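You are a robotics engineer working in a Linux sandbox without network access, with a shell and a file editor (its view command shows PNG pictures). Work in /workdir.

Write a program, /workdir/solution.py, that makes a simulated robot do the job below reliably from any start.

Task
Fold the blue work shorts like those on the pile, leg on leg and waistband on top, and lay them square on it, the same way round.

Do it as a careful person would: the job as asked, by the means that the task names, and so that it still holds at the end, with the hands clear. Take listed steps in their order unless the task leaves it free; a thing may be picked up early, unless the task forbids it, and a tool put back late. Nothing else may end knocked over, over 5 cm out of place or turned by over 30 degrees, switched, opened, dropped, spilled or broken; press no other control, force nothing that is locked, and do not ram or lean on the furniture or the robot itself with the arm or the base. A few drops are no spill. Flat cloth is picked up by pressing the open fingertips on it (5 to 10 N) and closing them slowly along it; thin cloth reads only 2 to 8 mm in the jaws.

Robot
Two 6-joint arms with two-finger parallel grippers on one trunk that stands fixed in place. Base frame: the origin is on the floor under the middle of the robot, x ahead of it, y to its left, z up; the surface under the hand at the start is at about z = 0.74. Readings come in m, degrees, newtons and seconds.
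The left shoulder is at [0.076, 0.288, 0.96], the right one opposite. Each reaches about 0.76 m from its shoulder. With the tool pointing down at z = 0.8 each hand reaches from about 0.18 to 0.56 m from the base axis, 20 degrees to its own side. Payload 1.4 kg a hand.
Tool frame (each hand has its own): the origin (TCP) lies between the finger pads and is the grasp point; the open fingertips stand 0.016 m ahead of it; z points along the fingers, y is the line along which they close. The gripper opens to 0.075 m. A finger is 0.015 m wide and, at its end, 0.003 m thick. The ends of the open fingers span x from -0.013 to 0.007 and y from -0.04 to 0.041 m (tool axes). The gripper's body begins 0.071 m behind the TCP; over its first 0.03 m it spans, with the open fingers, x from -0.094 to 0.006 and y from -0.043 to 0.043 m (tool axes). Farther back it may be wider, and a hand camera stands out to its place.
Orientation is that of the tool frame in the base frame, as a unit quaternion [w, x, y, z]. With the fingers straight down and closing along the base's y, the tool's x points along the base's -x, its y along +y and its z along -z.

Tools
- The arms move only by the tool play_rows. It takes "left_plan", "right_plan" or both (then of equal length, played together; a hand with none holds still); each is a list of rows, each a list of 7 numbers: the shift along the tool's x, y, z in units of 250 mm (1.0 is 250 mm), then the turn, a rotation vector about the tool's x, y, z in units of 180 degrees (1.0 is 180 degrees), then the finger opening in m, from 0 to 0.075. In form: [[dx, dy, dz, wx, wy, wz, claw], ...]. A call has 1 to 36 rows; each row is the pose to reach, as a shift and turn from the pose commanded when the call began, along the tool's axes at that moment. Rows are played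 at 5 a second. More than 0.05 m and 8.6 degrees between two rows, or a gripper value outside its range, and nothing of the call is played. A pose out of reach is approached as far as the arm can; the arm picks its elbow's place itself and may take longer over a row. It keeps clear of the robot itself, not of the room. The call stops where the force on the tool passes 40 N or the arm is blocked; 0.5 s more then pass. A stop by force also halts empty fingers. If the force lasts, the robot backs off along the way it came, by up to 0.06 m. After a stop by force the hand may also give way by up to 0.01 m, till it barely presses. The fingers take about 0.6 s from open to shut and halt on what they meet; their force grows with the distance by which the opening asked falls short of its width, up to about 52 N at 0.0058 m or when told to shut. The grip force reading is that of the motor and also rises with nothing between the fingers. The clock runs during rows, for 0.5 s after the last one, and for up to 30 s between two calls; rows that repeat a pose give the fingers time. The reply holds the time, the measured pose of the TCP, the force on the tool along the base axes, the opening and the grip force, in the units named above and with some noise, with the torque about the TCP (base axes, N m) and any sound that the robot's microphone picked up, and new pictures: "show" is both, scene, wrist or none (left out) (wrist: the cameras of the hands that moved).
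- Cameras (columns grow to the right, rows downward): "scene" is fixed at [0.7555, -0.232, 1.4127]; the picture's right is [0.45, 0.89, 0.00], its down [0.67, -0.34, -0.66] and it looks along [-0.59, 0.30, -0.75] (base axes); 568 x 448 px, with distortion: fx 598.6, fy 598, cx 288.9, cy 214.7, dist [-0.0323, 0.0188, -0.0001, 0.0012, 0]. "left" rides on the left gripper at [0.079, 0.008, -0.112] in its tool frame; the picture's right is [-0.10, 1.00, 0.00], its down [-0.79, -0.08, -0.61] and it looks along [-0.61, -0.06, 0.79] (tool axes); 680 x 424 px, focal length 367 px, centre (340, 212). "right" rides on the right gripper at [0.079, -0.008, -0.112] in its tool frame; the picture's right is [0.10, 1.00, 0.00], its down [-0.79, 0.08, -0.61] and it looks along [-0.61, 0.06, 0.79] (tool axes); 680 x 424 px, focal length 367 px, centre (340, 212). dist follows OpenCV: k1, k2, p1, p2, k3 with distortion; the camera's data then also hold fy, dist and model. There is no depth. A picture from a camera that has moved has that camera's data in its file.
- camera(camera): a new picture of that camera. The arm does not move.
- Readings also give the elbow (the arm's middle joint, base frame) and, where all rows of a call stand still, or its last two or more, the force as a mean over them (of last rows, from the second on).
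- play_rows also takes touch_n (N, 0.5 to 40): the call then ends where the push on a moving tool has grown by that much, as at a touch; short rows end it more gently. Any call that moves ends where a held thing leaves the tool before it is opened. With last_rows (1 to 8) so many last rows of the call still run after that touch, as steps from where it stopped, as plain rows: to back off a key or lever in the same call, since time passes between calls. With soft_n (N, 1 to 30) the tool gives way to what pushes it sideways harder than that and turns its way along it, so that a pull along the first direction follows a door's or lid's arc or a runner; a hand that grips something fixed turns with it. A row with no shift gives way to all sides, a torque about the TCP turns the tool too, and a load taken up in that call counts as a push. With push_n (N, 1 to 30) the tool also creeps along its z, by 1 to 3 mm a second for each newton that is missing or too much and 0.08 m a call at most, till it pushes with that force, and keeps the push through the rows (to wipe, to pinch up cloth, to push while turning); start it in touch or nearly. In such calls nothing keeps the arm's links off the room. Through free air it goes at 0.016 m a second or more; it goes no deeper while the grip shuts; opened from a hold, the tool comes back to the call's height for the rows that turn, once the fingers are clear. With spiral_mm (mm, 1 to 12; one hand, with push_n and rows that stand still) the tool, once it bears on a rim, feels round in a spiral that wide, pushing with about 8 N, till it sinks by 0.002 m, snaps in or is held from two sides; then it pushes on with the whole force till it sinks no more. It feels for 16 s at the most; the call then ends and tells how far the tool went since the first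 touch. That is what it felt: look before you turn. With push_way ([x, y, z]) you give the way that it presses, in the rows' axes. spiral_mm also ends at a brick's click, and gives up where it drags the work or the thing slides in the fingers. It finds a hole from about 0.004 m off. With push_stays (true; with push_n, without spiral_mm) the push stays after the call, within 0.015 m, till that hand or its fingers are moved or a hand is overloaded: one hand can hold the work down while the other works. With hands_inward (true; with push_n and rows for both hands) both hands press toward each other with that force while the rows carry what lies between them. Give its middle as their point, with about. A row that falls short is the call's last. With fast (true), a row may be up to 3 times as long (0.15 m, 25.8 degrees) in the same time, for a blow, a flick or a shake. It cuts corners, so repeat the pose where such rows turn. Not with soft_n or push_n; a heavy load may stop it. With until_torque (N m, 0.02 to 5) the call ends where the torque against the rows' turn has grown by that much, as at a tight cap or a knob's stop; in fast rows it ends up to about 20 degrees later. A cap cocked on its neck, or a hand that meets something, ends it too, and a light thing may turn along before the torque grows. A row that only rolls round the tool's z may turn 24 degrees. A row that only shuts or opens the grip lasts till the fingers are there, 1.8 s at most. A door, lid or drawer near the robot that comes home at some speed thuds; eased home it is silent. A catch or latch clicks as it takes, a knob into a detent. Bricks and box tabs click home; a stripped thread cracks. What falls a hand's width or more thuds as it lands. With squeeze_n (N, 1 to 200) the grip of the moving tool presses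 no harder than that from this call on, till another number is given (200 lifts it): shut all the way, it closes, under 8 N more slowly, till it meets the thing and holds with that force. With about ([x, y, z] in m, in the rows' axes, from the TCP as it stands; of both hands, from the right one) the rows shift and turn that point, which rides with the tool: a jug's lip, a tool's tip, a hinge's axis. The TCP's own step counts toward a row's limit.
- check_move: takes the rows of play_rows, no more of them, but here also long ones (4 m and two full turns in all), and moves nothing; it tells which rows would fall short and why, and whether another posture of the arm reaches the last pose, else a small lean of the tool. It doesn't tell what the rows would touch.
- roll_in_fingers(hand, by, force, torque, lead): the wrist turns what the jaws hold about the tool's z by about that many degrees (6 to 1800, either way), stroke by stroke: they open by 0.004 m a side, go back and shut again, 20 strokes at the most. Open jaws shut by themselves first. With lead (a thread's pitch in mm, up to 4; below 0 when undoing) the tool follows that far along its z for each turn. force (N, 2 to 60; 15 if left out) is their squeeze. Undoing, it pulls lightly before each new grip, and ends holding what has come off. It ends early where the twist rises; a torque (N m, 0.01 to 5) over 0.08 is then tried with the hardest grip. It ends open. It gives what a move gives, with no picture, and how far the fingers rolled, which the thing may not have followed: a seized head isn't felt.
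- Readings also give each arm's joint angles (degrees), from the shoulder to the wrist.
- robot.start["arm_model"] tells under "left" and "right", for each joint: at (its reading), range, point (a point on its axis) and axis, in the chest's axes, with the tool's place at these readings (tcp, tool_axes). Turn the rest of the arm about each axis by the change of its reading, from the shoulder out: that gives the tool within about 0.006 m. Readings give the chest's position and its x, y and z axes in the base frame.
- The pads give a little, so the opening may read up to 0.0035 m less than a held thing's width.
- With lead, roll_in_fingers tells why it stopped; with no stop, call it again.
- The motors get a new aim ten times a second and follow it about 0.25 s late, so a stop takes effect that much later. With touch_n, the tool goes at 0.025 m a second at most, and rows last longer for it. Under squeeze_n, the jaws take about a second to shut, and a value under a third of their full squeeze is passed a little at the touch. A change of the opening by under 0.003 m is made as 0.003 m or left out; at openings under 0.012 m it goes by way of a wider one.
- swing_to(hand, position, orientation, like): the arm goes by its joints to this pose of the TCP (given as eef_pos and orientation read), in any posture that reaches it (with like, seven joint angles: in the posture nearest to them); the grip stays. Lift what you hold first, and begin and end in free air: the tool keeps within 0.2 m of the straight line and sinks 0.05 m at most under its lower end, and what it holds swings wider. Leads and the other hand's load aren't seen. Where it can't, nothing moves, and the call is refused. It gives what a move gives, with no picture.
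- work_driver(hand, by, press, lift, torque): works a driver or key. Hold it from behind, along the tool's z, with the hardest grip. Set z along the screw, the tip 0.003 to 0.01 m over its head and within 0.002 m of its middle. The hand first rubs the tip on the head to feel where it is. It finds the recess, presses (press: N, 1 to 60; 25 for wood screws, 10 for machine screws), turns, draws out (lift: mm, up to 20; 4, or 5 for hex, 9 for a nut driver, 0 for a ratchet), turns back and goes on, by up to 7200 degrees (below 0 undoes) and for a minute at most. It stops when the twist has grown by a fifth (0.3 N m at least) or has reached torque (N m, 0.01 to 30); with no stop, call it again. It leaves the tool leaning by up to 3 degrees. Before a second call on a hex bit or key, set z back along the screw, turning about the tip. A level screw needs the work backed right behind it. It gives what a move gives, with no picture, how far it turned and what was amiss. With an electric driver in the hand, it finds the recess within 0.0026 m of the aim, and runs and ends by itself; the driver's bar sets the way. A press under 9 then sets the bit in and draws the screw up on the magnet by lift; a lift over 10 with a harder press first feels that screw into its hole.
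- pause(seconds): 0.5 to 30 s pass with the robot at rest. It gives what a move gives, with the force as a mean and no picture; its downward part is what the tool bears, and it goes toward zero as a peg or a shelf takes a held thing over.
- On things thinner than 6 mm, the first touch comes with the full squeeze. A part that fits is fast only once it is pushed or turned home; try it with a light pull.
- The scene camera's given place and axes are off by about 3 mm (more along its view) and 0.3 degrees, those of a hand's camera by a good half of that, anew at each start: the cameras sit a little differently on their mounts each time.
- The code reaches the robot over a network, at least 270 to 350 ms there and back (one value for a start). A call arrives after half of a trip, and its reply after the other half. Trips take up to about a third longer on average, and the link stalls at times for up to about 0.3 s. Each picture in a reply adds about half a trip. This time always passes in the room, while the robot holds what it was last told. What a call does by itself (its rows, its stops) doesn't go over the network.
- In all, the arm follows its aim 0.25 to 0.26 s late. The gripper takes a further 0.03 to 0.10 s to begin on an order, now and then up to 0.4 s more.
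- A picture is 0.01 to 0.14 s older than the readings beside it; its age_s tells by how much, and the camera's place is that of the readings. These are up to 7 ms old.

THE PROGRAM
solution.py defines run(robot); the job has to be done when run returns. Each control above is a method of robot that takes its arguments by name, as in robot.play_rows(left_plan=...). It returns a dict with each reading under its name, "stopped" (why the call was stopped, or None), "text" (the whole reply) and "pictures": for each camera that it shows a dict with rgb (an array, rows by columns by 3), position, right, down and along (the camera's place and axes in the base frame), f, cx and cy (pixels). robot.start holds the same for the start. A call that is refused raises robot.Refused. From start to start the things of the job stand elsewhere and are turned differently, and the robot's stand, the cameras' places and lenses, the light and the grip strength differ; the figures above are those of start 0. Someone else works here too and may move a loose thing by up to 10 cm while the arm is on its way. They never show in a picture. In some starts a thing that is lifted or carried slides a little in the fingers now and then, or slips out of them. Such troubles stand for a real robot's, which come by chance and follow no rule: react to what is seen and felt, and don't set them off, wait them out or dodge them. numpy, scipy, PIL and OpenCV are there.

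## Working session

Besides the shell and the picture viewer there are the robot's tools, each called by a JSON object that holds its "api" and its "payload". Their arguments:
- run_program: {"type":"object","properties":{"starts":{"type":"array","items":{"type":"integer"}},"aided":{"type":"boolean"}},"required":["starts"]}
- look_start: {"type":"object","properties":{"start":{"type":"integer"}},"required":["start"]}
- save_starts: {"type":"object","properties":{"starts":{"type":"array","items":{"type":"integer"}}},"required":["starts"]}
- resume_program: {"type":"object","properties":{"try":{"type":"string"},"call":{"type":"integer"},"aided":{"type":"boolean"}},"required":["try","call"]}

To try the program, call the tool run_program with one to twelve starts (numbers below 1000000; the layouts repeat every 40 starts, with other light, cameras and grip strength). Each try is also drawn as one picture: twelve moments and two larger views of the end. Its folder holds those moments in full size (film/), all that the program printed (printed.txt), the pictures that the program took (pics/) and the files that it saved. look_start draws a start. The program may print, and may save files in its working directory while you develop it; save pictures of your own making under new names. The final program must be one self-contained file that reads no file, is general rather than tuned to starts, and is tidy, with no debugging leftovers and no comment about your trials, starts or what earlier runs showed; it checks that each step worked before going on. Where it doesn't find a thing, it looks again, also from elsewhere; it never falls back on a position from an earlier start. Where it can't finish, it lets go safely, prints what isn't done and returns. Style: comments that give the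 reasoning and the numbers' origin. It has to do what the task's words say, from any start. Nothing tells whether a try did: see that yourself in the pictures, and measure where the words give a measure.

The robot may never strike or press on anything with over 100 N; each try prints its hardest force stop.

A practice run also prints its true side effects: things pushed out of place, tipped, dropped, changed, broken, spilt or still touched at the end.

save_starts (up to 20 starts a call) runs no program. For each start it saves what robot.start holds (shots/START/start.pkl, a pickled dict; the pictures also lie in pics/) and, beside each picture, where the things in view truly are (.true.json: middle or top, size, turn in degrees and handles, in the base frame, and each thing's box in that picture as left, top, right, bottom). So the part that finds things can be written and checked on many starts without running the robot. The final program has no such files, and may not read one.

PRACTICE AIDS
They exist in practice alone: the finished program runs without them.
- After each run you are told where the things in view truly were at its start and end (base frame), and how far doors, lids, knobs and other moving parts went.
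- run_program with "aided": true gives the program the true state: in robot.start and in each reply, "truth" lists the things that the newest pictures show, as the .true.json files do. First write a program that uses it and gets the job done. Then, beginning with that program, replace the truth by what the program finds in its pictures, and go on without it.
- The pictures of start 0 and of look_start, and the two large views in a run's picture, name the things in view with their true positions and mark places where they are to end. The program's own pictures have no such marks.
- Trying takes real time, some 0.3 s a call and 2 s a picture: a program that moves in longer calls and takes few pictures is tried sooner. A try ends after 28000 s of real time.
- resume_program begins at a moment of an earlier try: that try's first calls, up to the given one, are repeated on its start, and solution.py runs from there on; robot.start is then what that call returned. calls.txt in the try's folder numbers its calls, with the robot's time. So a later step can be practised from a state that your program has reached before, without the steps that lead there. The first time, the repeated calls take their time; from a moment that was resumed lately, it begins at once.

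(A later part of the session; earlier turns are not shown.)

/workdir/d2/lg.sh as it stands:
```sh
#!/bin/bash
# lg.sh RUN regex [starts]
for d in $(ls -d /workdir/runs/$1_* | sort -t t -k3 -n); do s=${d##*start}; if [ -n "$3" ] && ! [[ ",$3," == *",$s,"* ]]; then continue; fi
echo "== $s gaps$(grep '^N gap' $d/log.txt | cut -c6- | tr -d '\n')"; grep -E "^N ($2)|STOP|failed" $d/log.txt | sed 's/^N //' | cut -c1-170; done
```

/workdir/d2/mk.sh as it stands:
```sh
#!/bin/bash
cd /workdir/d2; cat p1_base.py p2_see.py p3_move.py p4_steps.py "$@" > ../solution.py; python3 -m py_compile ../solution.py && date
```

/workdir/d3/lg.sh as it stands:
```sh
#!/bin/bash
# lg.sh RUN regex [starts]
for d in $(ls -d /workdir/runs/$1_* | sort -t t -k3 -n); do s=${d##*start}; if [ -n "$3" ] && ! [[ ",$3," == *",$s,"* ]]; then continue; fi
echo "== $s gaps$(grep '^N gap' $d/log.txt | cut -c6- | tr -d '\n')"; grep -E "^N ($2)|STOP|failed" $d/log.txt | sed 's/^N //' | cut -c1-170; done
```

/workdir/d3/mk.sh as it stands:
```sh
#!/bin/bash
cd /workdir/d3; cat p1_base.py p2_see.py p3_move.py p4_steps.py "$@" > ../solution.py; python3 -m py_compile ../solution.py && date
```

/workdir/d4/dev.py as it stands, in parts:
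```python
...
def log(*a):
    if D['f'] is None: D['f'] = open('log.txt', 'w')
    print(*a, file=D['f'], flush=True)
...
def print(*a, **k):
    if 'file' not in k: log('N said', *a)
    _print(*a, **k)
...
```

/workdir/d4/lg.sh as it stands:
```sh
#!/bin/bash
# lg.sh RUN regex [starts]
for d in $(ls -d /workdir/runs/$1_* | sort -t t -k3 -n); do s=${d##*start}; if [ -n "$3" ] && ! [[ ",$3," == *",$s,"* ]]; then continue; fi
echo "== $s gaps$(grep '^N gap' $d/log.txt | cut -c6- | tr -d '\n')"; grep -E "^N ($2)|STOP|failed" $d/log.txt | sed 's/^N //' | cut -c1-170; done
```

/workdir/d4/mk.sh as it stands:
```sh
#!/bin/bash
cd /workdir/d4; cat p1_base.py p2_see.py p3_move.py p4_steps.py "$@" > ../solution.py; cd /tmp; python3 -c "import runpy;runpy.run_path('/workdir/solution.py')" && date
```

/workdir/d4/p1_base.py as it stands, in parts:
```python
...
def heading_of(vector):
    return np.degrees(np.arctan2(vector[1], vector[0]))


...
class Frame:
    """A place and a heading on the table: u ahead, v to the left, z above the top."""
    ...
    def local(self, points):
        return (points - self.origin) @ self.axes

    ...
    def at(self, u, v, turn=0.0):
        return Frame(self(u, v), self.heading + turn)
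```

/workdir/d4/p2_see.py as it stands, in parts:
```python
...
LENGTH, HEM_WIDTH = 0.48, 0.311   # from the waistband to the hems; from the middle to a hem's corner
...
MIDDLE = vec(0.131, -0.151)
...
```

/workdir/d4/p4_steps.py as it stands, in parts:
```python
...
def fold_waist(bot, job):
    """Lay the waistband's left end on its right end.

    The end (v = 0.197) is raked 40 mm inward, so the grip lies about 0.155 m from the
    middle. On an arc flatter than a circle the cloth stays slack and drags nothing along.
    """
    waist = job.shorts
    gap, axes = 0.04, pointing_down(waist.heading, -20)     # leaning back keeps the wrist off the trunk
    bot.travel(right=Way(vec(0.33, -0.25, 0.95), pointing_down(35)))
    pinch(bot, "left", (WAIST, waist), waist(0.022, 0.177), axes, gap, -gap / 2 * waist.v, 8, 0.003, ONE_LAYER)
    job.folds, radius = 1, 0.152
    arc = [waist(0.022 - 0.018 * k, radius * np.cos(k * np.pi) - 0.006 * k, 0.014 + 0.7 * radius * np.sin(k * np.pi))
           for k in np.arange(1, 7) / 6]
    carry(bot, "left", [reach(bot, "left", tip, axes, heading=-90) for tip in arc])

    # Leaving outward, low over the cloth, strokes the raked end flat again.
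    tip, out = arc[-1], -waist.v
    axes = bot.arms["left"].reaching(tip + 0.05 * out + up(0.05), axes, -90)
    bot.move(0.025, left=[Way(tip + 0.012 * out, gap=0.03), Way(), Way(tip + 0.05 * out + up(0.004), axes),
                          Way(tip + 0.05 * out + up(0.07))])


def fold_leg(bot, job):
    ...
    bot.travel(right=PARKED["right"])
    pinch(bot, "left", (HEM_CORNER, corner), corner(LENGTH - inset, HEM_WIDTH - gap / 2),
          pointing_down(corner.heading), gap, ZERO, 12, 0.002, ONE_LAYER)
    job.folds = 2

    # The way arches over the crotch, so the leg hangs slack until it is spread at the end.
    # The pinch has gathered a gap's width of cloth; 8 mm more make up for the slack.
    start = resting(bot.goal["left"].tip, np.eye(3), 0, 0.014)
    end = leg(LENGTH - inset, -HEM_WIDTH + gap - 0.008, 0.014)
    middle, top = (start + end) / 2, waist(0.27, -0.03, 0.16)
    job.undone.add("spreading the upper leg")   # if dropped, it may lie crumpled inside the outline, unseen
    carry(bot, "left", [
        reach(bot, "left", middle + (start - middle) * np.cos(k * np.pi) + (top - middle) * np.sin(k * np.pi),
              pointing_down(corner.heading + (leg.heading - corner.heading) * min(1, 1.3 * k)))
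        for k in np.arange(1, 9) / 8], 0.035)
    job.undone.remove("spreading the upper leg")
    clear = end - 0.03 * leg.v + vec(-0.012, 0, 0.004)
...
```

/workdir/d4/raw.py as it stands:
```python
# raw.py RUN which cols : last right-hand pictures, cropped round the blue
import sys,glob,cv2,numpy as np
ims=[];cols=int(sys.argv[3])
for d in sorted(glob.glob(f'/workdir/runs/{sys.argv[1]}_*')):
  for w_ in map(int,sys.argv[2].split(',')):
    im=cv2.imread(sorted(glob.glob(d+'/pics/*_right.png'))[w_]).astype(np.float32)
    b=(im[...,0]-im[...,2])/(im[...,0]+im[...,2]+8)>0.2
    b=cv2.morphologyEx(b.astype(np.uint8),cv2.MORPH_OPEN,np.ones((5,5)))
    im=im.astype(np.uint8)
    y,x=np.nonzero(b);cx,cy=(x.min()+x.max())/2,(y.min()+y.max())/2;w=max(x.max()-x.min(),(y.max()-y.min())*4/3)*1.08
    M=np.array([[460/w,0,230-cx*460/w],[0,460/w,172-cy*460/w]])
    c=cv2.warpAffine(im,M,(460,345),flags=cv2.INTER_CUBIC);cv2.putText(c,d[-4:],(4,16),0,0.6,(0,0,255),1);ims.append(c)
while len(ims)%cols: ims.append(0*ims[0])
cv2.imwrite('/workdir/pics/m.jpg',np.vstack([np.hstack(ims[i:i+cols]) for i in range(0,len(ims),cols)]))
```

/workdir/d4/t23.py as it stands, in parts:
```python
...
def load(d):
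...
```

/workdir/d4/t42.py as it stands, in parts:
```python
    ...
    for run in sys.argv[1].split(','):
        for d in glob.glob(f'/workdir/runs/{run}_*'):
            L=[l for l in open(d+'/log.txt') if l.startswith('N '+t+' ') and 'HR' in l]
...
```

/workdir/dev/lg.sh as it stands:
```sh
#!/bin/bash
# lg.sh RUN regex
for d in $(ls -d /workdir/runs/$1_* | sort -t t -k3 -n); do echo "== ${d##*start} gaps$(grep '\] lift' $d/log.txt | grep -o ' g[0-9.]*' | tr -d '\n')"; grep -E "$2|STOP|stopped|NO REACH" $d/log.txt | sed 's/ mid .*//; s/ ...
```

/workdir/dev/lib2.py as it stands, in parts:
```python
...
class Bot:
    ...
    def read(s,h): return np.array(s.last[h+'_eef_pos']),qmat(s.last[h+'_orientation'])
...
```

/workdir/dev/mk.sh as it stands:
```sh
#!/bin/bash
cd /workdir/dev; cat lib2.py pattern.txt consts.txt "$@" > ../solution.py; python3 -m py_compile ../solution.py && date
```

```bash
cd /workdir/runs; for tag in "WAIST.slide" "LEGS.fold_leg" "HALF.fold_leg" "HALF.fold_band" "PAIR_WITHOUT_BAND.unroll_band" "PAIR.line_up" "N end"; do echo "== $tag"; for d in 031_*; do echo -n "${d#031_start} "; grep "$tag" $d/log.txt | tail -1 | sed 's/.*HR/HR/' | cut -c1-120; done; done | head -100
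```

```text
== WAIST.slide
1018 HR(460 -325 5) HL(482 300 2) WL(2 196 5) WR(2 -198 10) N(2 -2 2) top 17
1019 HR(454 -320 4) HL(445 323 2) WL(5 191 5) WR(3 -202 10) N(1 -7 2) top 26
1025 HR(457 -319 4) HL(451 320 2) WL(5 194 5) WR(4 -199 10) N(2 -4 2) top 23
1028 HR(461 -315 4) HL(455 320 2) WL(5 194 5) WR(4 -199 10) N(2 -4 2) top 20
1032 HR(464 -326 5) HL(482 304 2) WL(4 196 5) WR(5 -197 10) N(4 -2 2) top 17
1034 HR(456 -329 4) HL(482 298 2) WL(2 195 5) WR(2 -199 10) N(2 -5 2) top 17
1035 HR(468 -314 5) HL(434 337 2) WL(3 196 5) WR(3 -199 10) N(1 -3 2) top 29
115 HR(453 -312 4) HL(446 323 2) WL(4 196 5) WR(4 -198 10) N(1 -4 2) top 25
12 HR(461 -324 4) HL(482 303 2) WL(3 196 5) WR(4 -197 10) N(3 -2 2) top 17
154 HR(461 -318 5) HL(456 321 2) WL(4 197 5) WR(2 -197 10) N(1 -1 2) top 17
75 HR(461 -326 5) HL(479 305 2) WL(2 194 5) WR(2 -200 10) N(1 -5 2) top 17
92 HR(463 -320 4) HL(471 313 2) WL(2 196 5) WR(5 -197 10) N(3 -2 2) top 17
== LEGS.fold_leg
1018 HR(481 -320 4) HL(211 242 3) WL(14 -187 29) WR(16 -211 8) N(3 -17 5) top 30
1019 HR(478 -322 4) HL(205 252 4) WL(14 -166 21) WR(14 -208 9) N(12 -15 2) top 29
1025 HR(482 -321 4) HL(198 243 3) WL(22 -196 28) WR(19 -209 8) N(11 -16 7) top 28
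1028 HR(482 -321 4) HL(193 243 2) WL(21 -196 22) WR(20 -214 8) N(8 -21 6) top 27
1032 HR(485 -321 4) HL(201 242 2) WL(14 -190 31) WR(15 -204 7) N(8 -13 11) top 32
1034 HR(480 -322 4) HL(194 240 2) WL(21 -197 29) WR(18 -216 8) N(2 -23 7) top 29
1035 HR(482 -319 4) HL(184 243 3) WL(9 -184 29) WR(8 -194 7) N(13 -5 13) top 32
115 HR(483 -317 4) HL(205 245 2) WL(30 -189 31) WR(20 -197 8) N(20 -10 13) top 32
12 HR(481 -319 4) HL(204 241 2) WL(13 -190 32) WR(11 -204 8) N(5 -13 11) top 33
154 HR(480 -321 4) HL(185 246 2) WL(10 -187 29) WR(10 -202 8) N(6 -11 9) top 31
75 HR(482 -323 5) HL(206 240 2) WL(17 -194 30) WR(14 -209 8) N(6 -18 10) top 31
92 HR(484 -316 4) HL(198 240 2) WL(14 -192 31) WR(19 -212 7) N(5 -22 12) top 31
== HALF.fold_leg
1018 HR(479 -319 3) HL(469 -278 33) WL(11 -184 29) WR(2 -200 8) N(1 -6 7) top 33
1019 HR(472 -319 3) HL(466 -289 36) WL(9 -173 29) WR(1 -201 8) N(2 -6 5) top 36
1025 HR(478 -318 3) HL(463 -274 33) WL(13 -190 27) WR(4 -200 8) N(3 -7 7) top 33
1028 HR(479 -320 3) HL(466 -277 30) WL(13 -183 22) WR(4 -201 8) N(5 -6 5) top 30
1032 HR(481 -320 4) HL(473 -267 31) WL(13 -192 33) WR(7 -200 8) N(5 -10 12) top 33
1034 HR(476 -321 4) HL(465 -272 29) WL(12 -185 29) WR(2 -201 8) N(1 -6 7) top 29
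1035 HR(482 -316 3) HL(472 -278 31) WL(13 -193 29) WR(5 -200 8) N(4 -10 13) top 31
115 HR(474 -314 3) HL(466 -268 37) WL(17 -188 28) WR(1 -195 8) N(2 -6 13) top 37
12 HR(479 -318 3) HL(472 -264 30) WL(14 -184 32) WR(1 -193 8) N(3 -3 10) top 32
154 HR(474 -321 3) HL(466 -262 29) WL(10 -182 31) WR(1 -194 8) N(3 -2 9) top 31
75 HR(476 -321 4) HL(469 -278 29) WL(9 -187 32) WR(1 -198 9) N(1 -7 10) top 32
92 HR(481 -315 3) HL(460 -275 36) WL(11 -187 34) WR(4 -195 8) N(3 -5 12) top 36
== HALF.fold_band
1018 HR(480 -316 2) HL(472 -316 15) WL(13 -189 28) WR(4 -203 8) N(2 -9 7) top 28
1019 HR(472 -320 2) HL(466 -313 21) WL(9 -175 29) WR(0 -200 8) N(3 -5 4) top 29
1025 HR(476 -316 2) HL(467 -308 22) WL(12 -189 27) WR(3 -198 8) N(2 -5 7) top 27
1028 HR(475 -318 3) HL(464 -312 17) WL(12 -184 22) WR(3 -201 8) N(2 -6 5) top 25
1032 HR(479 -318 2) HL(475 -319 18) WL(14 -195 31) WR(10 -202 8) N(5 -11 13) top 31
1034 HR(473 -320 3) HL(466 -307 22) WL(10 -189 28) WR(1 -202 8) N(-1 -8 7) top 28
1035 HR(481 -316 2) HL(472 -319 14) WL(15 -200 27) WR(7 -206 8) N(3 -17 14) top 27
115 HR(476 -313 2) HL(475 -303 25) WL(19 -189 29) WR(2 -195 8) N(3 -6 13) top 29
12 HR(476 -318 2) HL(471 -315 17) WL(16 -193 32) WR(3 -200 8) N(1 -11 12) top 32
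154 HR(476 -319 2) HL(469 -310 21) WL(14 -185 31) WR(6 -198 8) N(4 -6 10) top 31
75 HR(472 -319 3) HL(469 -303 24) WL(8 -189 30) WR(0 -197 8) N(1 -6 11) top 30
92 HR(472 -313 2) HL(452 -309 16) WL(11 -190 34) WR(6 -200 8) N(0 -9 13) top 34
== PAIR_WITHOUT_BAND.unroll_band
1018 HR(191 -309 3) HL(183 -305 17) WL(273 -156 9) WR(264 -171 27) N(259 15 26) top 34
1019 HR(192 -308 2) HL(183 -299 22) WL(269 -144 14) WR(250 -166 40) N(252 13 29) top 45
1025 HR(193 -307 3) HL(182 -293 27) WL(274 -156 10) WR(263 -167 31) N(256 16 28) top 36
1028 HR(193 -311 3) HL(183 -300 21) WL(272 -153 10) WR(260 -175 24) N(256 10 30) top 31
1032 HR(195 -310 3) HL(189 -308 20) WL(274 -160 3) WR(263 -165 30) N(258 15 24) top 39
1034 HR(190 -309 3) HL(182 -292 25) WL(271 -158 8) WR(262 -170 31) N(257 13 29) top 35
1035 HR(191 -305 2) HL(183 -302 19) WL(274 -158 4) WR(260 -164 28) N(256 19 25) top 36
115 HR(191 -309 3) HL(190 -296 26) WL(264 -156 4) WR(244 -136 38) N(253 -4 36) top 58
12 HR(194 -311 3) HL(188 -303 21) WL(264 -157 2) WR(249 -165 28) N(250 11 29) top 38
154 HR(189 -306 3) HL(182 -295 22) WL(271 -153 4) WR(260 -162 29) N(255 20 27) top 35
75 HR(189 -310 3) HL(184 -288 27) WL(273 -161 5) WR(263 -167 34) N(259 15 25) top 39
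92 HR(194 -305 3) HL(174 -298 22) WL(270 -157 4) WR(252 -155 41) N(255 20 23) top 44
== PAIR.line_up
1018 HR(190 -314 2) HL(181 -311 17) WL(272 -166 7) WR(261 -181 24) N(261 5 26) top 32
1019 HR(190 -311 2) HL(181 -302 21) WL(264 -144 1) WR(253 -170 20) N(248 11 27) top 42
1025 HR(189 -315 2) HL(180 -302 25) WL(271 -161 9) WR(260 -174 26) N(254 11 26) top 32
1028 HR(192 -313 3) HL(182 -304 21) WL(270 -157 8) WR(259 -180 21) N(255 7 29) top 31
1032 HR(188 -316 2) HL(183 -315 19) WL(272 -167 3) WR(260 -173 27) N(257 8 23) top 36
1034 HR(184 -316 2) HL(177 -300 24) WL(270 -166 8) WR(258 -180 28) N(256 5 28) top 33
1035 HR(190 -308 2) HL(181 -307 19) WL(274 -165 5) WR(260 -171 27) N(258 11 25) top 36
115 HR(195 -315 2) HL(194 -303 26) WL(267 -164 2) WR(247 -148 39) N(256 -9 34) top 58
12 HR(192 -324 3) HL(186 -317 21) WL(266 -174 2) WR(251 -184 22) N(259 -6 28) top 32
154 HR(186 -316 2) HL(179 -305 22) WL(270 -166 3) WR(259 -175 25) N(256 7 26) top 32
75 HR(185 -315 3) HL(180 -294 27) WL(272 -170 5) WR(261 -177 27) N(260 7 25) top 32
92 HR(193 -318 3) HL(172 -310 22) WL(272 -175 3) WR(255 -176 34) N(262 2 23) top 38
== N end
1018 HR(204 -304 33) HL(188 -310 38) WL(272 -166 37) WR(250 -197 42) N(258 -12 64) top 64
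1019 HR(202 -304 32) HL(184 -312 43) WL(269 -162 33) WR(247 -197 42) N(259 -17 59) top 73
1025 HR(199 -314 31) HL(182 -317 51) WL(271 -181 39) WR(250 -206 44) N(262 -22 61) top 62
1028 HR(204 -302 34) HL(187 -306 48) WL(263 -160 40) WR(245 -191 41) N(243 -5 63) top 63
1032 HR(200 -298 34) HL(185 -310 37) WL(262 -158 35) WR(242 -178 49) N(235 7 60) top 61
1034 HR(189 -313 31) HL(180 -309 53) WL(265 -174 36) WR(247 -201 45) N(257 -17 62) top 62
1035 HR(194 -301 33) HL(181 -311 45) WL(270 -173 35) WR(250 -194 45) N(265 -10 60) top 65
115 HR(202 -308 31) HL(197 -310 47) WL(258 -179 34) WR(234 -188 65) N(256 -21 62) top 77
12 HR(208 -302 30) HL(199 -310 41) WL(263 -161 34) WR(243 -183 44) N(246 -5 63) top 63
154 HR(194 -306 34) HL(178 -314 43) WL(265 -176 35) WR(249 -197 44) N(260 -14 60) top 61
75 HR(188 -315 28) HL(183 -308 54) WL(266 -193 36) WR(249 -208 51) N(269 -24 59) top 62
92 HR(199 -306 35) HL(172 -312 42) WL(262 -175 35) WR(242 -186 60) N(248 -4 59) top 65
```

```bash
cd /workdir/d4; cp p4_steps.py old10/p4_033.py; python3 - <<'E'
s=open('p4_steps.py').read()
s=s.replace("waist(0.022 - 0.018 * k,","waist(0.022 - 0.007 * k,")
s=s.replace("end = leg(LENGTH - inset, -HEM_WIDTH","end = leg(LENGTH - inset + 0.005, -HEM_WIDTH")
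open('p4_steps.py','w').write(s)
E
diff p4_steps.py old10/p4_033.py; ./mk.sh dev.py; cat > stg.py <<'E'
# stg.py RUN : mean/sd of true corners at each stage, from the dev logs
import sys,glob,re,numpy as np
for run in sys.argv[1:]:
  print('run',run)
  for tag in ("LEGS.fold_leg","HALF.fold_leg","HALF.fold_band","PAIR.line_up","N end"):
    A=[]
    for d in sorted(glob.glob(f'/workdir/runs/{run}_*')):
        L=[l for l in open(d+'/log.txt') if tag in l and 'HR(' in l]
        if L: A.append(list(map(int,re.findall(r'-?\d+',L[-1][L[-1].index('HR('):]))))
    A=np.array(A);m=np.median(A,0).round().astype(int);s=A.std(0).round().astype(int)
    print(f'{tag:15}',len(A),' '.join(f'{n}({m[3*i]} {m[3*i+1]} {m[3*i+2]})' for i,n in enumerate(['HR','HL','WL','WR','N'])),'top',m[15],'| WL-WR u',(A[:,6]-A[:,9]).tolist())
E
python3 stg.py 031
```

```text
215c215
<     arc = [waist(0.022 - 0.007 * k, radius * np.cos(k * np.pi) - 0.006 * k, 0.014 + 0.7 * radius * np.sin(k * np.pi))
---
>     arc = [waist(0.022 - 0.018 * k, radius * np.cos(k * np.pi) - 0.006 * k, 0.014 + 0.7 * radius * np.sin(k * np.pi))
244c244
<     end = leg(LENGTH - inset + 0.005, -HEM_WIDTH + gap - 0.008, 0.014)
---
>     end = leg(LENGTH - inset, -HEM_WIDTH + gap - 0.008, 0.014)
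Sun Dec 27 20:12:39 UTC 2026
run 031
LEGS.fold_leg   12 HR(482 -321 4) HL(200 242 2) WL(14 -190 29) WR(16 -208 8) N(7 -16 10) top 31 | WL-WR u [-2, 0, 3, 1, -1, 3, 1, 10, 2, 0, 3, -5]
HALF.fold_leg   12 HR(478 -319 3) HL(466 -274 31) WL(12 -186 29) WR(2 -200 8) N(3 -6 10) top 32 | WL-WR u [9, 8, 9, 9, 6, 10, 8, 16, 13, 9, 8, 7]
HALF.fold_band  12 HR(476 -318 2) HL(469 -311 20) WL(12 -189 29) WR(3 -200 8) N(2 -7 10) top 29 | WL-WR u [9, 9, 9, 9, 4, 9, 8, 17, 13, 8, 8, 5]
PAIR.line_up    12 HR(190 -315 2) HL(181 -304 22) WL(270 -166 4) WR(259 -176 26) N(256 7 26) top 32 | WL-WR u [11, 11, 11, 11, 12, 12, 14, 20, 15, 11, 11, 17]
N end           12 HR(200 -305 32) HL(184 -310 44) WL(265 -174 35) WR(247 -196 44) N(258 -13 60) top 63 | WL-WR u [22, 22, 21, 18, 20, 18, 20, 24, 20, 16, 17, 20]
```

{"api": "run_program", "payload": {"starts": [12,75,92,115,154,1018,1019,1025], "aided": true}}

```text
start 12: the program ran to its end; ended at 200 s after 65 calls; force stops 0; side effects: none; picture: runs/034_start12/film.png
truly, at the start (base frame, m): blue work shorts middle [0.426, 0.05, 0.743], its own corners (two of the hem, then the upper outer ends) [[0.685, -0.25, 0.746], [0.641, 0.383, 0.746], [0.171, 0.231, 0.747], [0.199, -0.161, 0.751]], the middle of its top edge [0.185, 0.033, 0.742], 100% lying open
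truly, at the end (base frame, m): blue work shorts middle [0.369, -0.47, 0.782], its own corners (two of the hem, then the upper outer ends) [[0.51, -0.605, 0.773], [0.499, -0.611, 0.79], [0.521, -0.455, 0.775], [0.508, -0.487, 0.782]], the middle of its top edge [0.461, -0.313, 0.801], 30% lying open; folded blue shorts middle [0.393, -0.484, 0.764], turned -71.0 degrees; folded blue shorts middle [0.37, -0.479, 0.748], turned -74.0 degrees
The shorts are folded and lie square on the pile.

start 75: the program ran to its end; ended at 222 s after 67 calls; force stops 0; side effects: none; picture: runs/034_start75/film.png
truly, at the start (base frame, m): blue work shorts middle [0.476, -0.1, 0.743], its own corners (two of the hem, then the upper outer ends) [[0.735, -0.4, 0.746], [0.691, 0.233, 0.746], [0.221, 0.081, 0.747], [0.249, -0.311, 0.751]], the middle of its top edge [0.235, -0.117, 0.742], 100% lying open
truly, at the end (base frame, m): blue work shorts middle [0.403, -0.624, 0.782], its own corners (two of the hem, then the upper outer ends) [[0.508, -0.787, 0.772], [0.498, -0.78, 0.795], [0.554, -0.647, 0.775], [0.539, -0.669, 0.79]], the middle of its top edge [0.529, -0.488, 0.8], 30% lying open; folded blue shorts middle [0.413, -0.632, 0.764], turned -81.0 degrees; folded blue shorts middle [0.396, -0.631, 0.748], turned -83.0 degrees
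The shorts are folded and lie square on the pile.

start 92: the program ran to its end; ended at 201 s after 65 calls; force stops 0; side effects: none; picture: runs/034_start92/film.png
truly, at the start (base frame, m): blue work shorts middle [0.426, 0.05, 0.743], its own corners (two of the hem, then the upper outer ends) [[0.685, -0.25, 0.746], [0.641, 0.383, 0.746], [0.171, 0.231, 0.747], [0.199, -0.161, 0.751]], the middle of its top edge [0.185, 0.033, 0.742], 100% lying open; folded blue shorts middle [0.393, -0.484, 0.764], turned -71.0 degrees; folded blue shorts middle [0.37, -0.479, 0.748], turned -74.0 degrees
truly, at the end (base frame, m): blue work shorts middle [0.367, -0.473, 0.781], its own corners (two of the hem, then the upper outer ends) [[0.508, -0.606, 0.773], [0.5, -0.616, 0.781], [0.521, -0.454, 0.775], [0.51, -0.486, 0.781]], the middle of its top edge [0.456, -0.309, 0.802], 31% lying open; folded blue shorts middle [0.393, -0.484, 0.764], turned -71.0 degrees; folded blue shorts middle [0.37, -0.479, 0.748], turned -74.0 degrees
The shorts are folded and lie square on the pile.

start 115: the program ran to its end; ended at 214 s after 67 calls; force stops 0; side effects: none; picture: runs/034_start115/film.png
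truly, at the start (base frame, m): blue work shorts middle [0.476, -0.1, 0.743], its own corners (two of the hem, then the upper outer ends) [[0.735, -0.4, 0.746], [0.691, 0.233, 0.746], [0.221, 0.081, 0.747], [0.249, -0.311, 0.751]], the middle of its top edge [0.235, -0.117, 0.742], 100% lying open
truly, at the end (base frame, m): blue work shorts middle [0.398, -0.612, 0.782], its own corners (two of the hem, then the upper outer ends) [[0.503, -0.769, 0.774], [0.499, -0.77, 0.791], [0.547, -0.636, 0.775], [0.543, -0.655, 0.785]], the middle of its top edge [0.527, -0.472, 0.799], 30% lying open; folded blue shorts middle [0.413, -0.632, 0.764], turned -81.0 degrees; folded blue shorts middle [0.396, -0.631, 0.748], turned -83.0 degrees
The shorts are folded and lie square on the pile.

start 154: the program ran to its end; ended at 210 s after 69 calls; force stops 0; side effects: none; picture: runs/034_start154/film.png
truly, at the start (base frame, m): blue work shorts middle [0.426, 0.05, 0.743], its own corners (two of the hem, then the upper outer ends) [[0.685, -0.25, 0.746], [0.641, 0.383, 0.746], [0.171, 0.231, 0.747], [0.199, -0.161, 0.751]], the middle of its top edge [0.185, 0.033, 0.742], 100% lying open
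truly, at the end (base frame, m): blue work shorts middle [0.407, -0.449, 0.782], its own corners (two of the hem, then the upper outer ends) [[0.499, -0.621, 0.766], [0.496, -0.625, 0.782], [0.552, -0.484, 0.775], [0.539, -0.494, 0.792]], the middle of its top edge [0.54, -0.318, 0.801], 30% lying open; folded blue shorts middle [0.425, -0.456, 0.764], turned -86.0 degrees; folded blue shorts middle [0.406, -0.457, 0.748], turned -88.0 degrees
The shorts are folded and lie square on the pile.

start 1018: the program ran to its end; ended at 208 s after 65 calls; force stops 0; side effects: none; picture: runs/034_start1018/film.png
truly, at the start (base frame, m): blue work shorts middle [0.442, 0.065, 0.743], its own corners (two of the hem, then the upper outer ends) [[0.714, -0.223, 0.747], [0.642, 0.407, 0.747], [0.179, 0.234, 0.747], [0.225, -0.156, 0.751]], the middle of its top edge [0.202, 0.037, 0.742], 100% lying open
truly, at the end (base frame, m): blue work shorts middle [0.375, -0.516, 0.782], its own corners (two of the hem, then the upper outer ends) [[0.512, -0.656, 0.774], [0.496, -0.653, 0.796], [0.525, -0.507, 0.774], [0.518, -0.538, 0.781]], the middle of its top edge [0.473, -0.363, 0.801], 31% lying open; folded blue shorts middle [0.405, -0.541, 0.764], turned -76.0 degrees; folded blue shorts middle [0.387, -0.538, 0.748], turned -79.0 degrees
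The shorts are folded and lie square on the pile.

start 1019: the program ran to its end; ended at 213 s after 67 calls; force stops 0; side effects: none; picture: runs/034_start1019/film.png
truly, at the start (base frame, m): blue work shorts middle [0.476, -0.1, 0.743], its own corners (two of the hem, then the upper outer ends) [[0.735, -0.4, 0.746], [0.691, 0.233, 0.746], [0.221, 0.081, 0.747], [0.249, -0.311, 0.751]], the middle of its top edge [0.235, -0.117, 0.742], 100% lying open
truly, at the end (base frame, m): blue work shorts middle [0.462, -0.606, 0.782], its own corners (two of the hem, then the upper outer ends) [[0.464, -0.796, 0.769], [0.456, -0.799, 0.781], [0.582, -0.7, 0.775], [0.566, -0.717, 0.782]], the middle of its top edge [0.646, -0.55, 0.799], 31% lying open; folded blue shorts middle [0.466, -0.62, 0.764], turned -109.0 degrees; folded blue shorts middle [0.458, -0.604, 0.748], turned -112.0 degrees
The shorts are folded and lie square on the pile.

start 1025: the program ran to its end; ended at 209 s after 65 calls; force stops 0; side effects: none; picture: runs/034_start1025/film.png
truly, at the start (base frame, m): blue work shorts middle [0.426, 0.0, 0.743], its own corners (two of the hem, then the upper outer ends) [[0.685, -0.3, 0.746], [0.641, 0.333, 0.746], [0.171, 0.181, 0.747], [0.199, -0.211, 0.751]], the middle of its top edge [0.185, -0.017, 0.742], 100% lying open
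truly, at the end (base frame, m): blue work shorts middle [0.444, -0.5, 0.782], its own corners (two of the hem, then the upper outer ends) [[0.45, -0.693, 0.772], [0.438, -0.685, 0.794], [0.561, -0.592, 0.78], [0.536, -0.614, 0.781]], the middle of its top edge [0.62, -0.455, 0.803], 31% lying open; folded blue shorts middle [0.454, -0.515, 0.764], turned -112.0 degrees; folded blue shorts middle [0.449, -0.497, 0.748], turned -114.0 degrees
The shorts are folded and lie square on the pile.
```

```bash
cd /workdir/d4; python3 stg.py 034; ./lg.sh 034 "end|said T" | cut -c1-150;  python3 raw.py 034 -2 4
```

```text
run 034
LEGS.fold_leg   8 HR(482 -320 4) HL(208 247 2) WL(27 -191 31) WR(14 -205 8) N(8 -14 12) top 32 | WL-WR u [11, 21, 14, 20, 15, 16, 16, 11]
HALF.fold_leg   8 HR(477 -319 3) HL(467 -270 34) WL(20 -186 29) WR(0 -196 9) N(3 -4 12) top 36 | WL-WR u [16, 29, 19, 26, 23, 19, 22, 20]
HALF.fold_band  8 HR(476 -317 2) HL(470 -308 22) WL(21 -189 28) WR(0 -198 8) N(3 -6 12) top 28 | WL-WR u [15, 28, 19, 27, 22, 18, 21, 20]
PAIR.line_up    8 HR(192 -317 2) HL(184 -306 24) WL(262 -168 3) WR(254 -182 23) N(256 2 26) top 36 | WL-WR u [9, -1, 7, -5, 17, 8, 13, 14]
N end           8 HR(198 -308 32) HL(190 -308 50) WL(264 -178 35) WR(245 -193 42) N(260 -14 61) top 64 | WL-WR u [14, 10, 15, 7, 22, 14, 18, 21]
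== 12 gaps 4.8 3.7 7.8 8.2
end (218 -384 18.3) HR(208 -302 33) HL(195 -304 50) WL(265 -163 35) WR(243 -189 42) N(253 -9 61) top 78
said The shorts are folded and lie square on the pile.
== 75 gaps 4.9 3.2 8.4 7.5
end (264 -509 9.2) HR(196 -314 32) HL(188 -306 55) WL(264 -183 35) WR(246 -203 50) N(265 -22 60) top 73
said The shorts are folded and lie square on the pile.
== 92 gaps 4.9 3.6 7.9 8.3
end (219 -384 18.4) HR(204 -302 33) HL(193 -309 41) WL(265 -162 35) WR(244 -189 41) N(249 -4 62) top 63
said The shorts are folded and lie square on the pile.
== 115 gaps 4.6 4.0 9.0 7.8
end (263 -504 9.1) HR(195 -300 34) HL(191 -300 51) WL(260 -175 35) WR(253 -193 45) N(266 -10 59) top 61
said The shorts are folded and lie square on the pile.
== 154 gaps 4.4 3.6 7.7 7.5
STOP fold_leg/pinch a move was stopped: stopped in row 6 (left hand): the held thing left the tool; the commanded pose is now the measured one []
end (283 -320 4.3) HR(192 -316 26) HL(189 -320 42) WL(256 -184 35) WR(242 -193 52) N(256 -17 61) top 64
said The shorts are folded and lie square on the pile.
== 1018 gaps 4.9 6.0 7.5 7.8
end (239 -423 13.7) HR(210 -291 34) HL(195 -284 56) WL(258 -149 34) WR(244 -178 41) N(242 3 61) top 64
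said The shorts are folded and lie square on the pile.
== 1019 gaps 5.9 3.1 8.7 7.3
end (391 -438 -18.9) HR(186 -315 29) HL(179 -320 41) WL(266 -186 35) WR(256 -207 42) N(278 -23 59) top 64
said The shorts are folded and lie square on the pile.
== 1025 gaps 8.2 2.7 7.1 8.0
end (386 -325 -22.4) HR(199 -316 32) HL(185 -313 54) WL(263 -180 40) WR(248 -210 41) N(266 -31 63) top 63
said The shorts are folded and lie square on the pile.
```

View /workdir/pics/m.jpg

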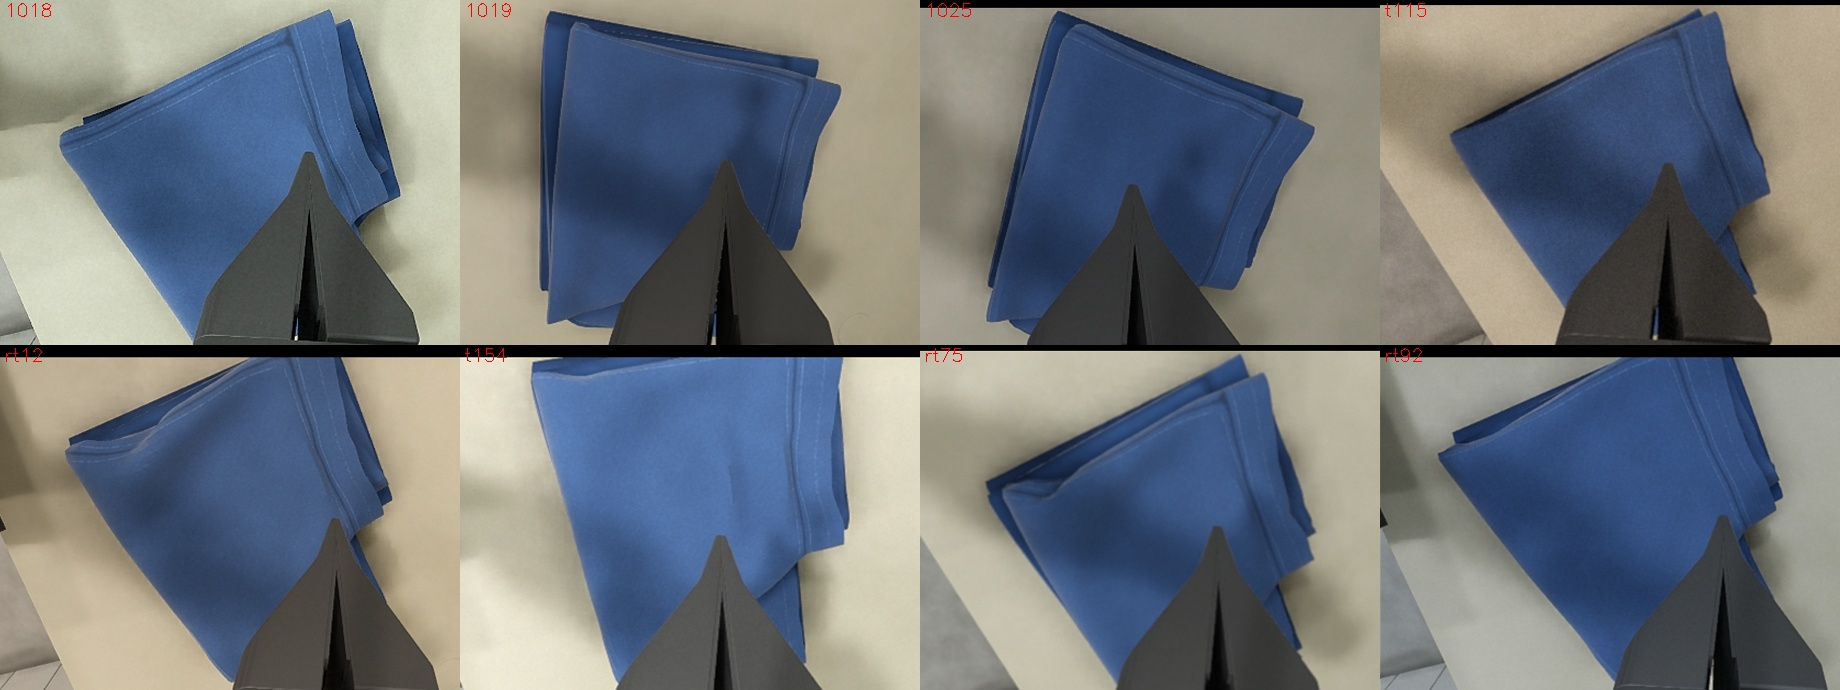

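```bash
cd /workdir/d4; cp old10/p4_033.py p4_steps.py; cat > e032.txt <<'E'
1036 546 -770 526 -770 585 -613 572 -658 549 -477 431 -614 447 -630 -79
1037 507 -584 489 -590 582 -448 558 -469 571 -284 427 -406 448 -428 -94
1038 504 -601 491 -611 517 -450 505 -478 450 -307 363 -470 391 -483 -72
1039 529 -559 518 -569 567 -429 549 -449 534 -270 414 -412 434 -422 -80
1040 490 -719 472 -718 575 -587 546 -619 585 -442 429 -536 446 -565 -101
1041 410 -600 400 -596 511 -481 488 -497 532 -316 367 -412 381 -431 -101
1042 450 -677 433 -671 501 -537 479 -572 496 -393 357 -502 376 -523 -94
1043 477 -760 456 -758 534 -586 525 -633 498 -448 376 -593 398 -614 -81
1044 448 -663 427 -671 514 -527 491 -558 502 -375 360 -493 372 -513 -93
1045 496 -694 477 -702 514 -526 507 -571 458 -396 361 -551 382 -572 -75
1046 450 -679 432 -671 531 -521 504 -565 518 -382 374 -495 388 -521 -95
1047 491 -643 484 -644 539 -513 524 -526 521 -345 391 -481 412 -501 -89
1048 540 -603 534 -589 568 -468 555 -481 529 -308 416 -455 441 -465 -77
1049 469 -666 463 -666 528 -531 514 -544 518 -363 381 -494 402 -512 -90
1050 464 -772 446 -780 522 -633 504 -654 509 -478 372 -602 395 -617 -88
1051 421 -643 412 -644 486 -499 462 -529 460 -346 328 -476 333 -494 -89
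1052 508 -608 501 -605 533 -456 518 -487 467 -309 373 -471 393 -484 -71
1053 472 -652 454 -663 523 -521 509 -535 504 -348 372 -488 400 -506 -89
1054 561 -534 547 -544 587 -388 574 -415 527 -236 428 -398 452 -412 -73
1055 510 -709 505 -706 542 -571 532 -588 487 -407 384 -571 397 -581 -72
1056 458 -697 442 -703 540 -566 514 -589 539 -407 388 -517
1057 474 -661 455 -664 506 -512 490 -549 481 -369 359 -499 381 -518 -84
1058 496 -674 489 -679 542 -526 531 -541 490 -360 381 -524 405 -541 -76
1059 480 -790 461 -791 591 -691 560 -716 639 -550 461 -603 466 -620 -109
E
cat > e034.txt <<'E'
12 510 -605 499 -611 521 -455 508 -487 461 -313 369 -470 393 -484 -71
75 508 -787 498 -780 554 -647 539 -669 529 -488 403 -624 413 -632 -81
92 508 -606 500 -616 521 -454 510 -486 456 -309 367 -473 393 -484 -71
115 503 -769 499 -770 547 -636 543 -655 527 -472 398 -612 413 -632 -81
154 499 -621 496 -625 552 -484 539 -494 540 -318 407 -449 425 -456 -86
1018 512 -656 496 -653 525 -507 518 -538 473 -363 375 -516 405 -541 -76
1019 464 -796 456 -799 582 -700 566 -717 646 -550 462 -606 466 -620 -109
1025 450 -693 438 -685 561 -592 536 -614 620 -455 444 -500 454 -515 -112
E
cat > reg.py <<'E'
from off import *
T=json.load(open('/workdir/d4/piles.json'));R=[]
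for f in sys.argv[1:]:
  for l in open(f):
    a=list(map(float,l.split()))
    if not a: continue
    p=[a[13]/1000,a[14]/1000,a[15]] if len(a)>13 else T[str(int(a[0])%40)];P=Frame(p[:2],p[2]+90).at(*-MIDDLE)
    c=P.local(np.c_[np.array(a[1:13]).reshape(6,2)/1000,np.zeros(6)])[:,:2]*1000
    if f<'e030': c[:,1]+=3
    R.append((a[0],p,c))
C=np.array([r[2] for r in R]);m=np.median(C,0);a=m[:5]-m[5];out=[]
for s,p,c in R:
    b=c[:5]-c[5];h=np.degrees(np.arctan2((a[:,0]*b[:,1]-a[:,1]*b[:,0]).sum(),(a*b).sum()))
    sh=np.array(p[:2])-(0.076,-0.288)
    out.append([s,p[2]+90,np.linalg.norm(sh)*1000,heading_of(sh),*(c[5]-m[5]),h])
out=np.array(out);print(len(out),'median',m.round().tolist())
X=np.c_[np.ones(len(out)),out[:,1:4]-out[:,1:4].mean(0)];print('mean/sd of x',out[:,1:4].mean(0),out[:,1:4].std(0))
for i,n in ((4,'du'),(5,'dv'),(6,'turn')):
    w,*_=np.linalg.lstsq(X,out[:,i],rcond=None);r=out[:,i]-X@w;se=np.sqrt(np.diag(np.linalg.inv(X.T@X)))*r.std()
    print(n,'coef',w,'se',se,'sd',out[:,i].std().round(1),'->',r.std().round(1))
for r in out[np.argsort(out[:,1])]: 
    if r[1]<-9 or np.abs(r[4:6]).max()>8 or abs(r[6])>3: print(r.round(1))
E
python3 reg.py e028.txt e029.txt e032.txt e034.txt
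```

```text
56 median [[201.0, -302.0], [190.0, -304.0], [265.0, -169.0], [247.0, -191.0], [255.0, -8.0], [114.0, -132.0]]
mean/sd of x [  2.661 412.506 -35.609] [11.483 46.597  7.468]
du coef [ 0.738 -0.005  0.007 -0.265] se [0.631 0.056 0.016 0.1  ] sd 5.2 -> 4.7
dv coef [ 0.091  0.108 -0.027 -0.311] se [0.581 0.052 0.015 0.093] sd 5.0 -> 4.4
turn coef [-0.223  0.023 -0.024 -0.07 ] se [0.256 0.023 0.007 0.041] sd 2.2 -> 1.9
[1025.   -22.   440.9  -31.     2.    -7.1   -3.3]
[1025.   -22.   440.9  -31.     2.6   -8.8   -3.9]
[1059.   -19.   512.2  -40.4    7.2   -4.5   -4.1]
[1019.   -19.   512.2  -40.4   -0.    -8.3   -2.8]
[1019.   -19.   512.2  -40.4    9.1   -7.1   -6. ]
[1024.   -17.   415.4  -40.9    0.6    5.    -0.1]
[1041.   -11.   336.9  -25.1    0.1   -3.    -1.6]
[1040.   -11.   462.2  -36.8   -4.8    6.2    1.6]
[1026.    -7.   384.8  -32.4    0.1    2.     3.5]
[1031.    -3.   418.   -46.1    1.1    9.2    2.1]
[1023.    -1.   410.6  -36.3   -6.8    1.6    3.3]
[1013.     1.   390.5  -33.9   -7.2    1.4    3. ]
[1053.     1.   390.5  -33.9  -10.2   -0.5    2.5]
[1051.     1.   329.4  -38.7   12.8   -0.9    2. ]
[1047.     1.   397.8  -32.4   -3.2    1.4    3.6]
[154.    4.  387.3 -25.7   0.  -10.8  -1.6]
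[1034.     4.   387.3  -25.7    8.9   -9.4   -3.2]
[1035.     9.   481.6  -45.6    8.9    6.6    0.4]
[ 75.    9.  481.6 -45.6   8.8  -9.5  -3. ]
[1018.    14.   415.   -37.6   -5.6   12.5    2.7]
[1022.    14.   444.9  -46.5   11.6    6.1   -2.5]
[1055.    18.   434.6  -42.4    8.2   -5.5   -1.8]
[1015.    18.   434.6  -42.4    9.1    6.7    1. ]
```

```bash
cd /workdir/d4; ./mk.sh; cmp ../solution.py ../runs/033_start1048/solution.py && cmp ../solution.py ../runs/032_start1036/solution.py && echo identical; grep -n "open(\|pickle\|truth\|import " ../solution.py; python3 -m pyflakes ../solution.py 2>&1 | head
```

```text
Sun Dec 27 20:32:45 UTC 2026
identical
11:from collections import namedtuple
13:import cv2
14:import numpy as np
15:from scipy.ndimage import map_coordinates
16:from scipy.spatial import cKDTree
17:from scipy.spatial.transform import Rotation
python3.13: No module named pyflakes
```

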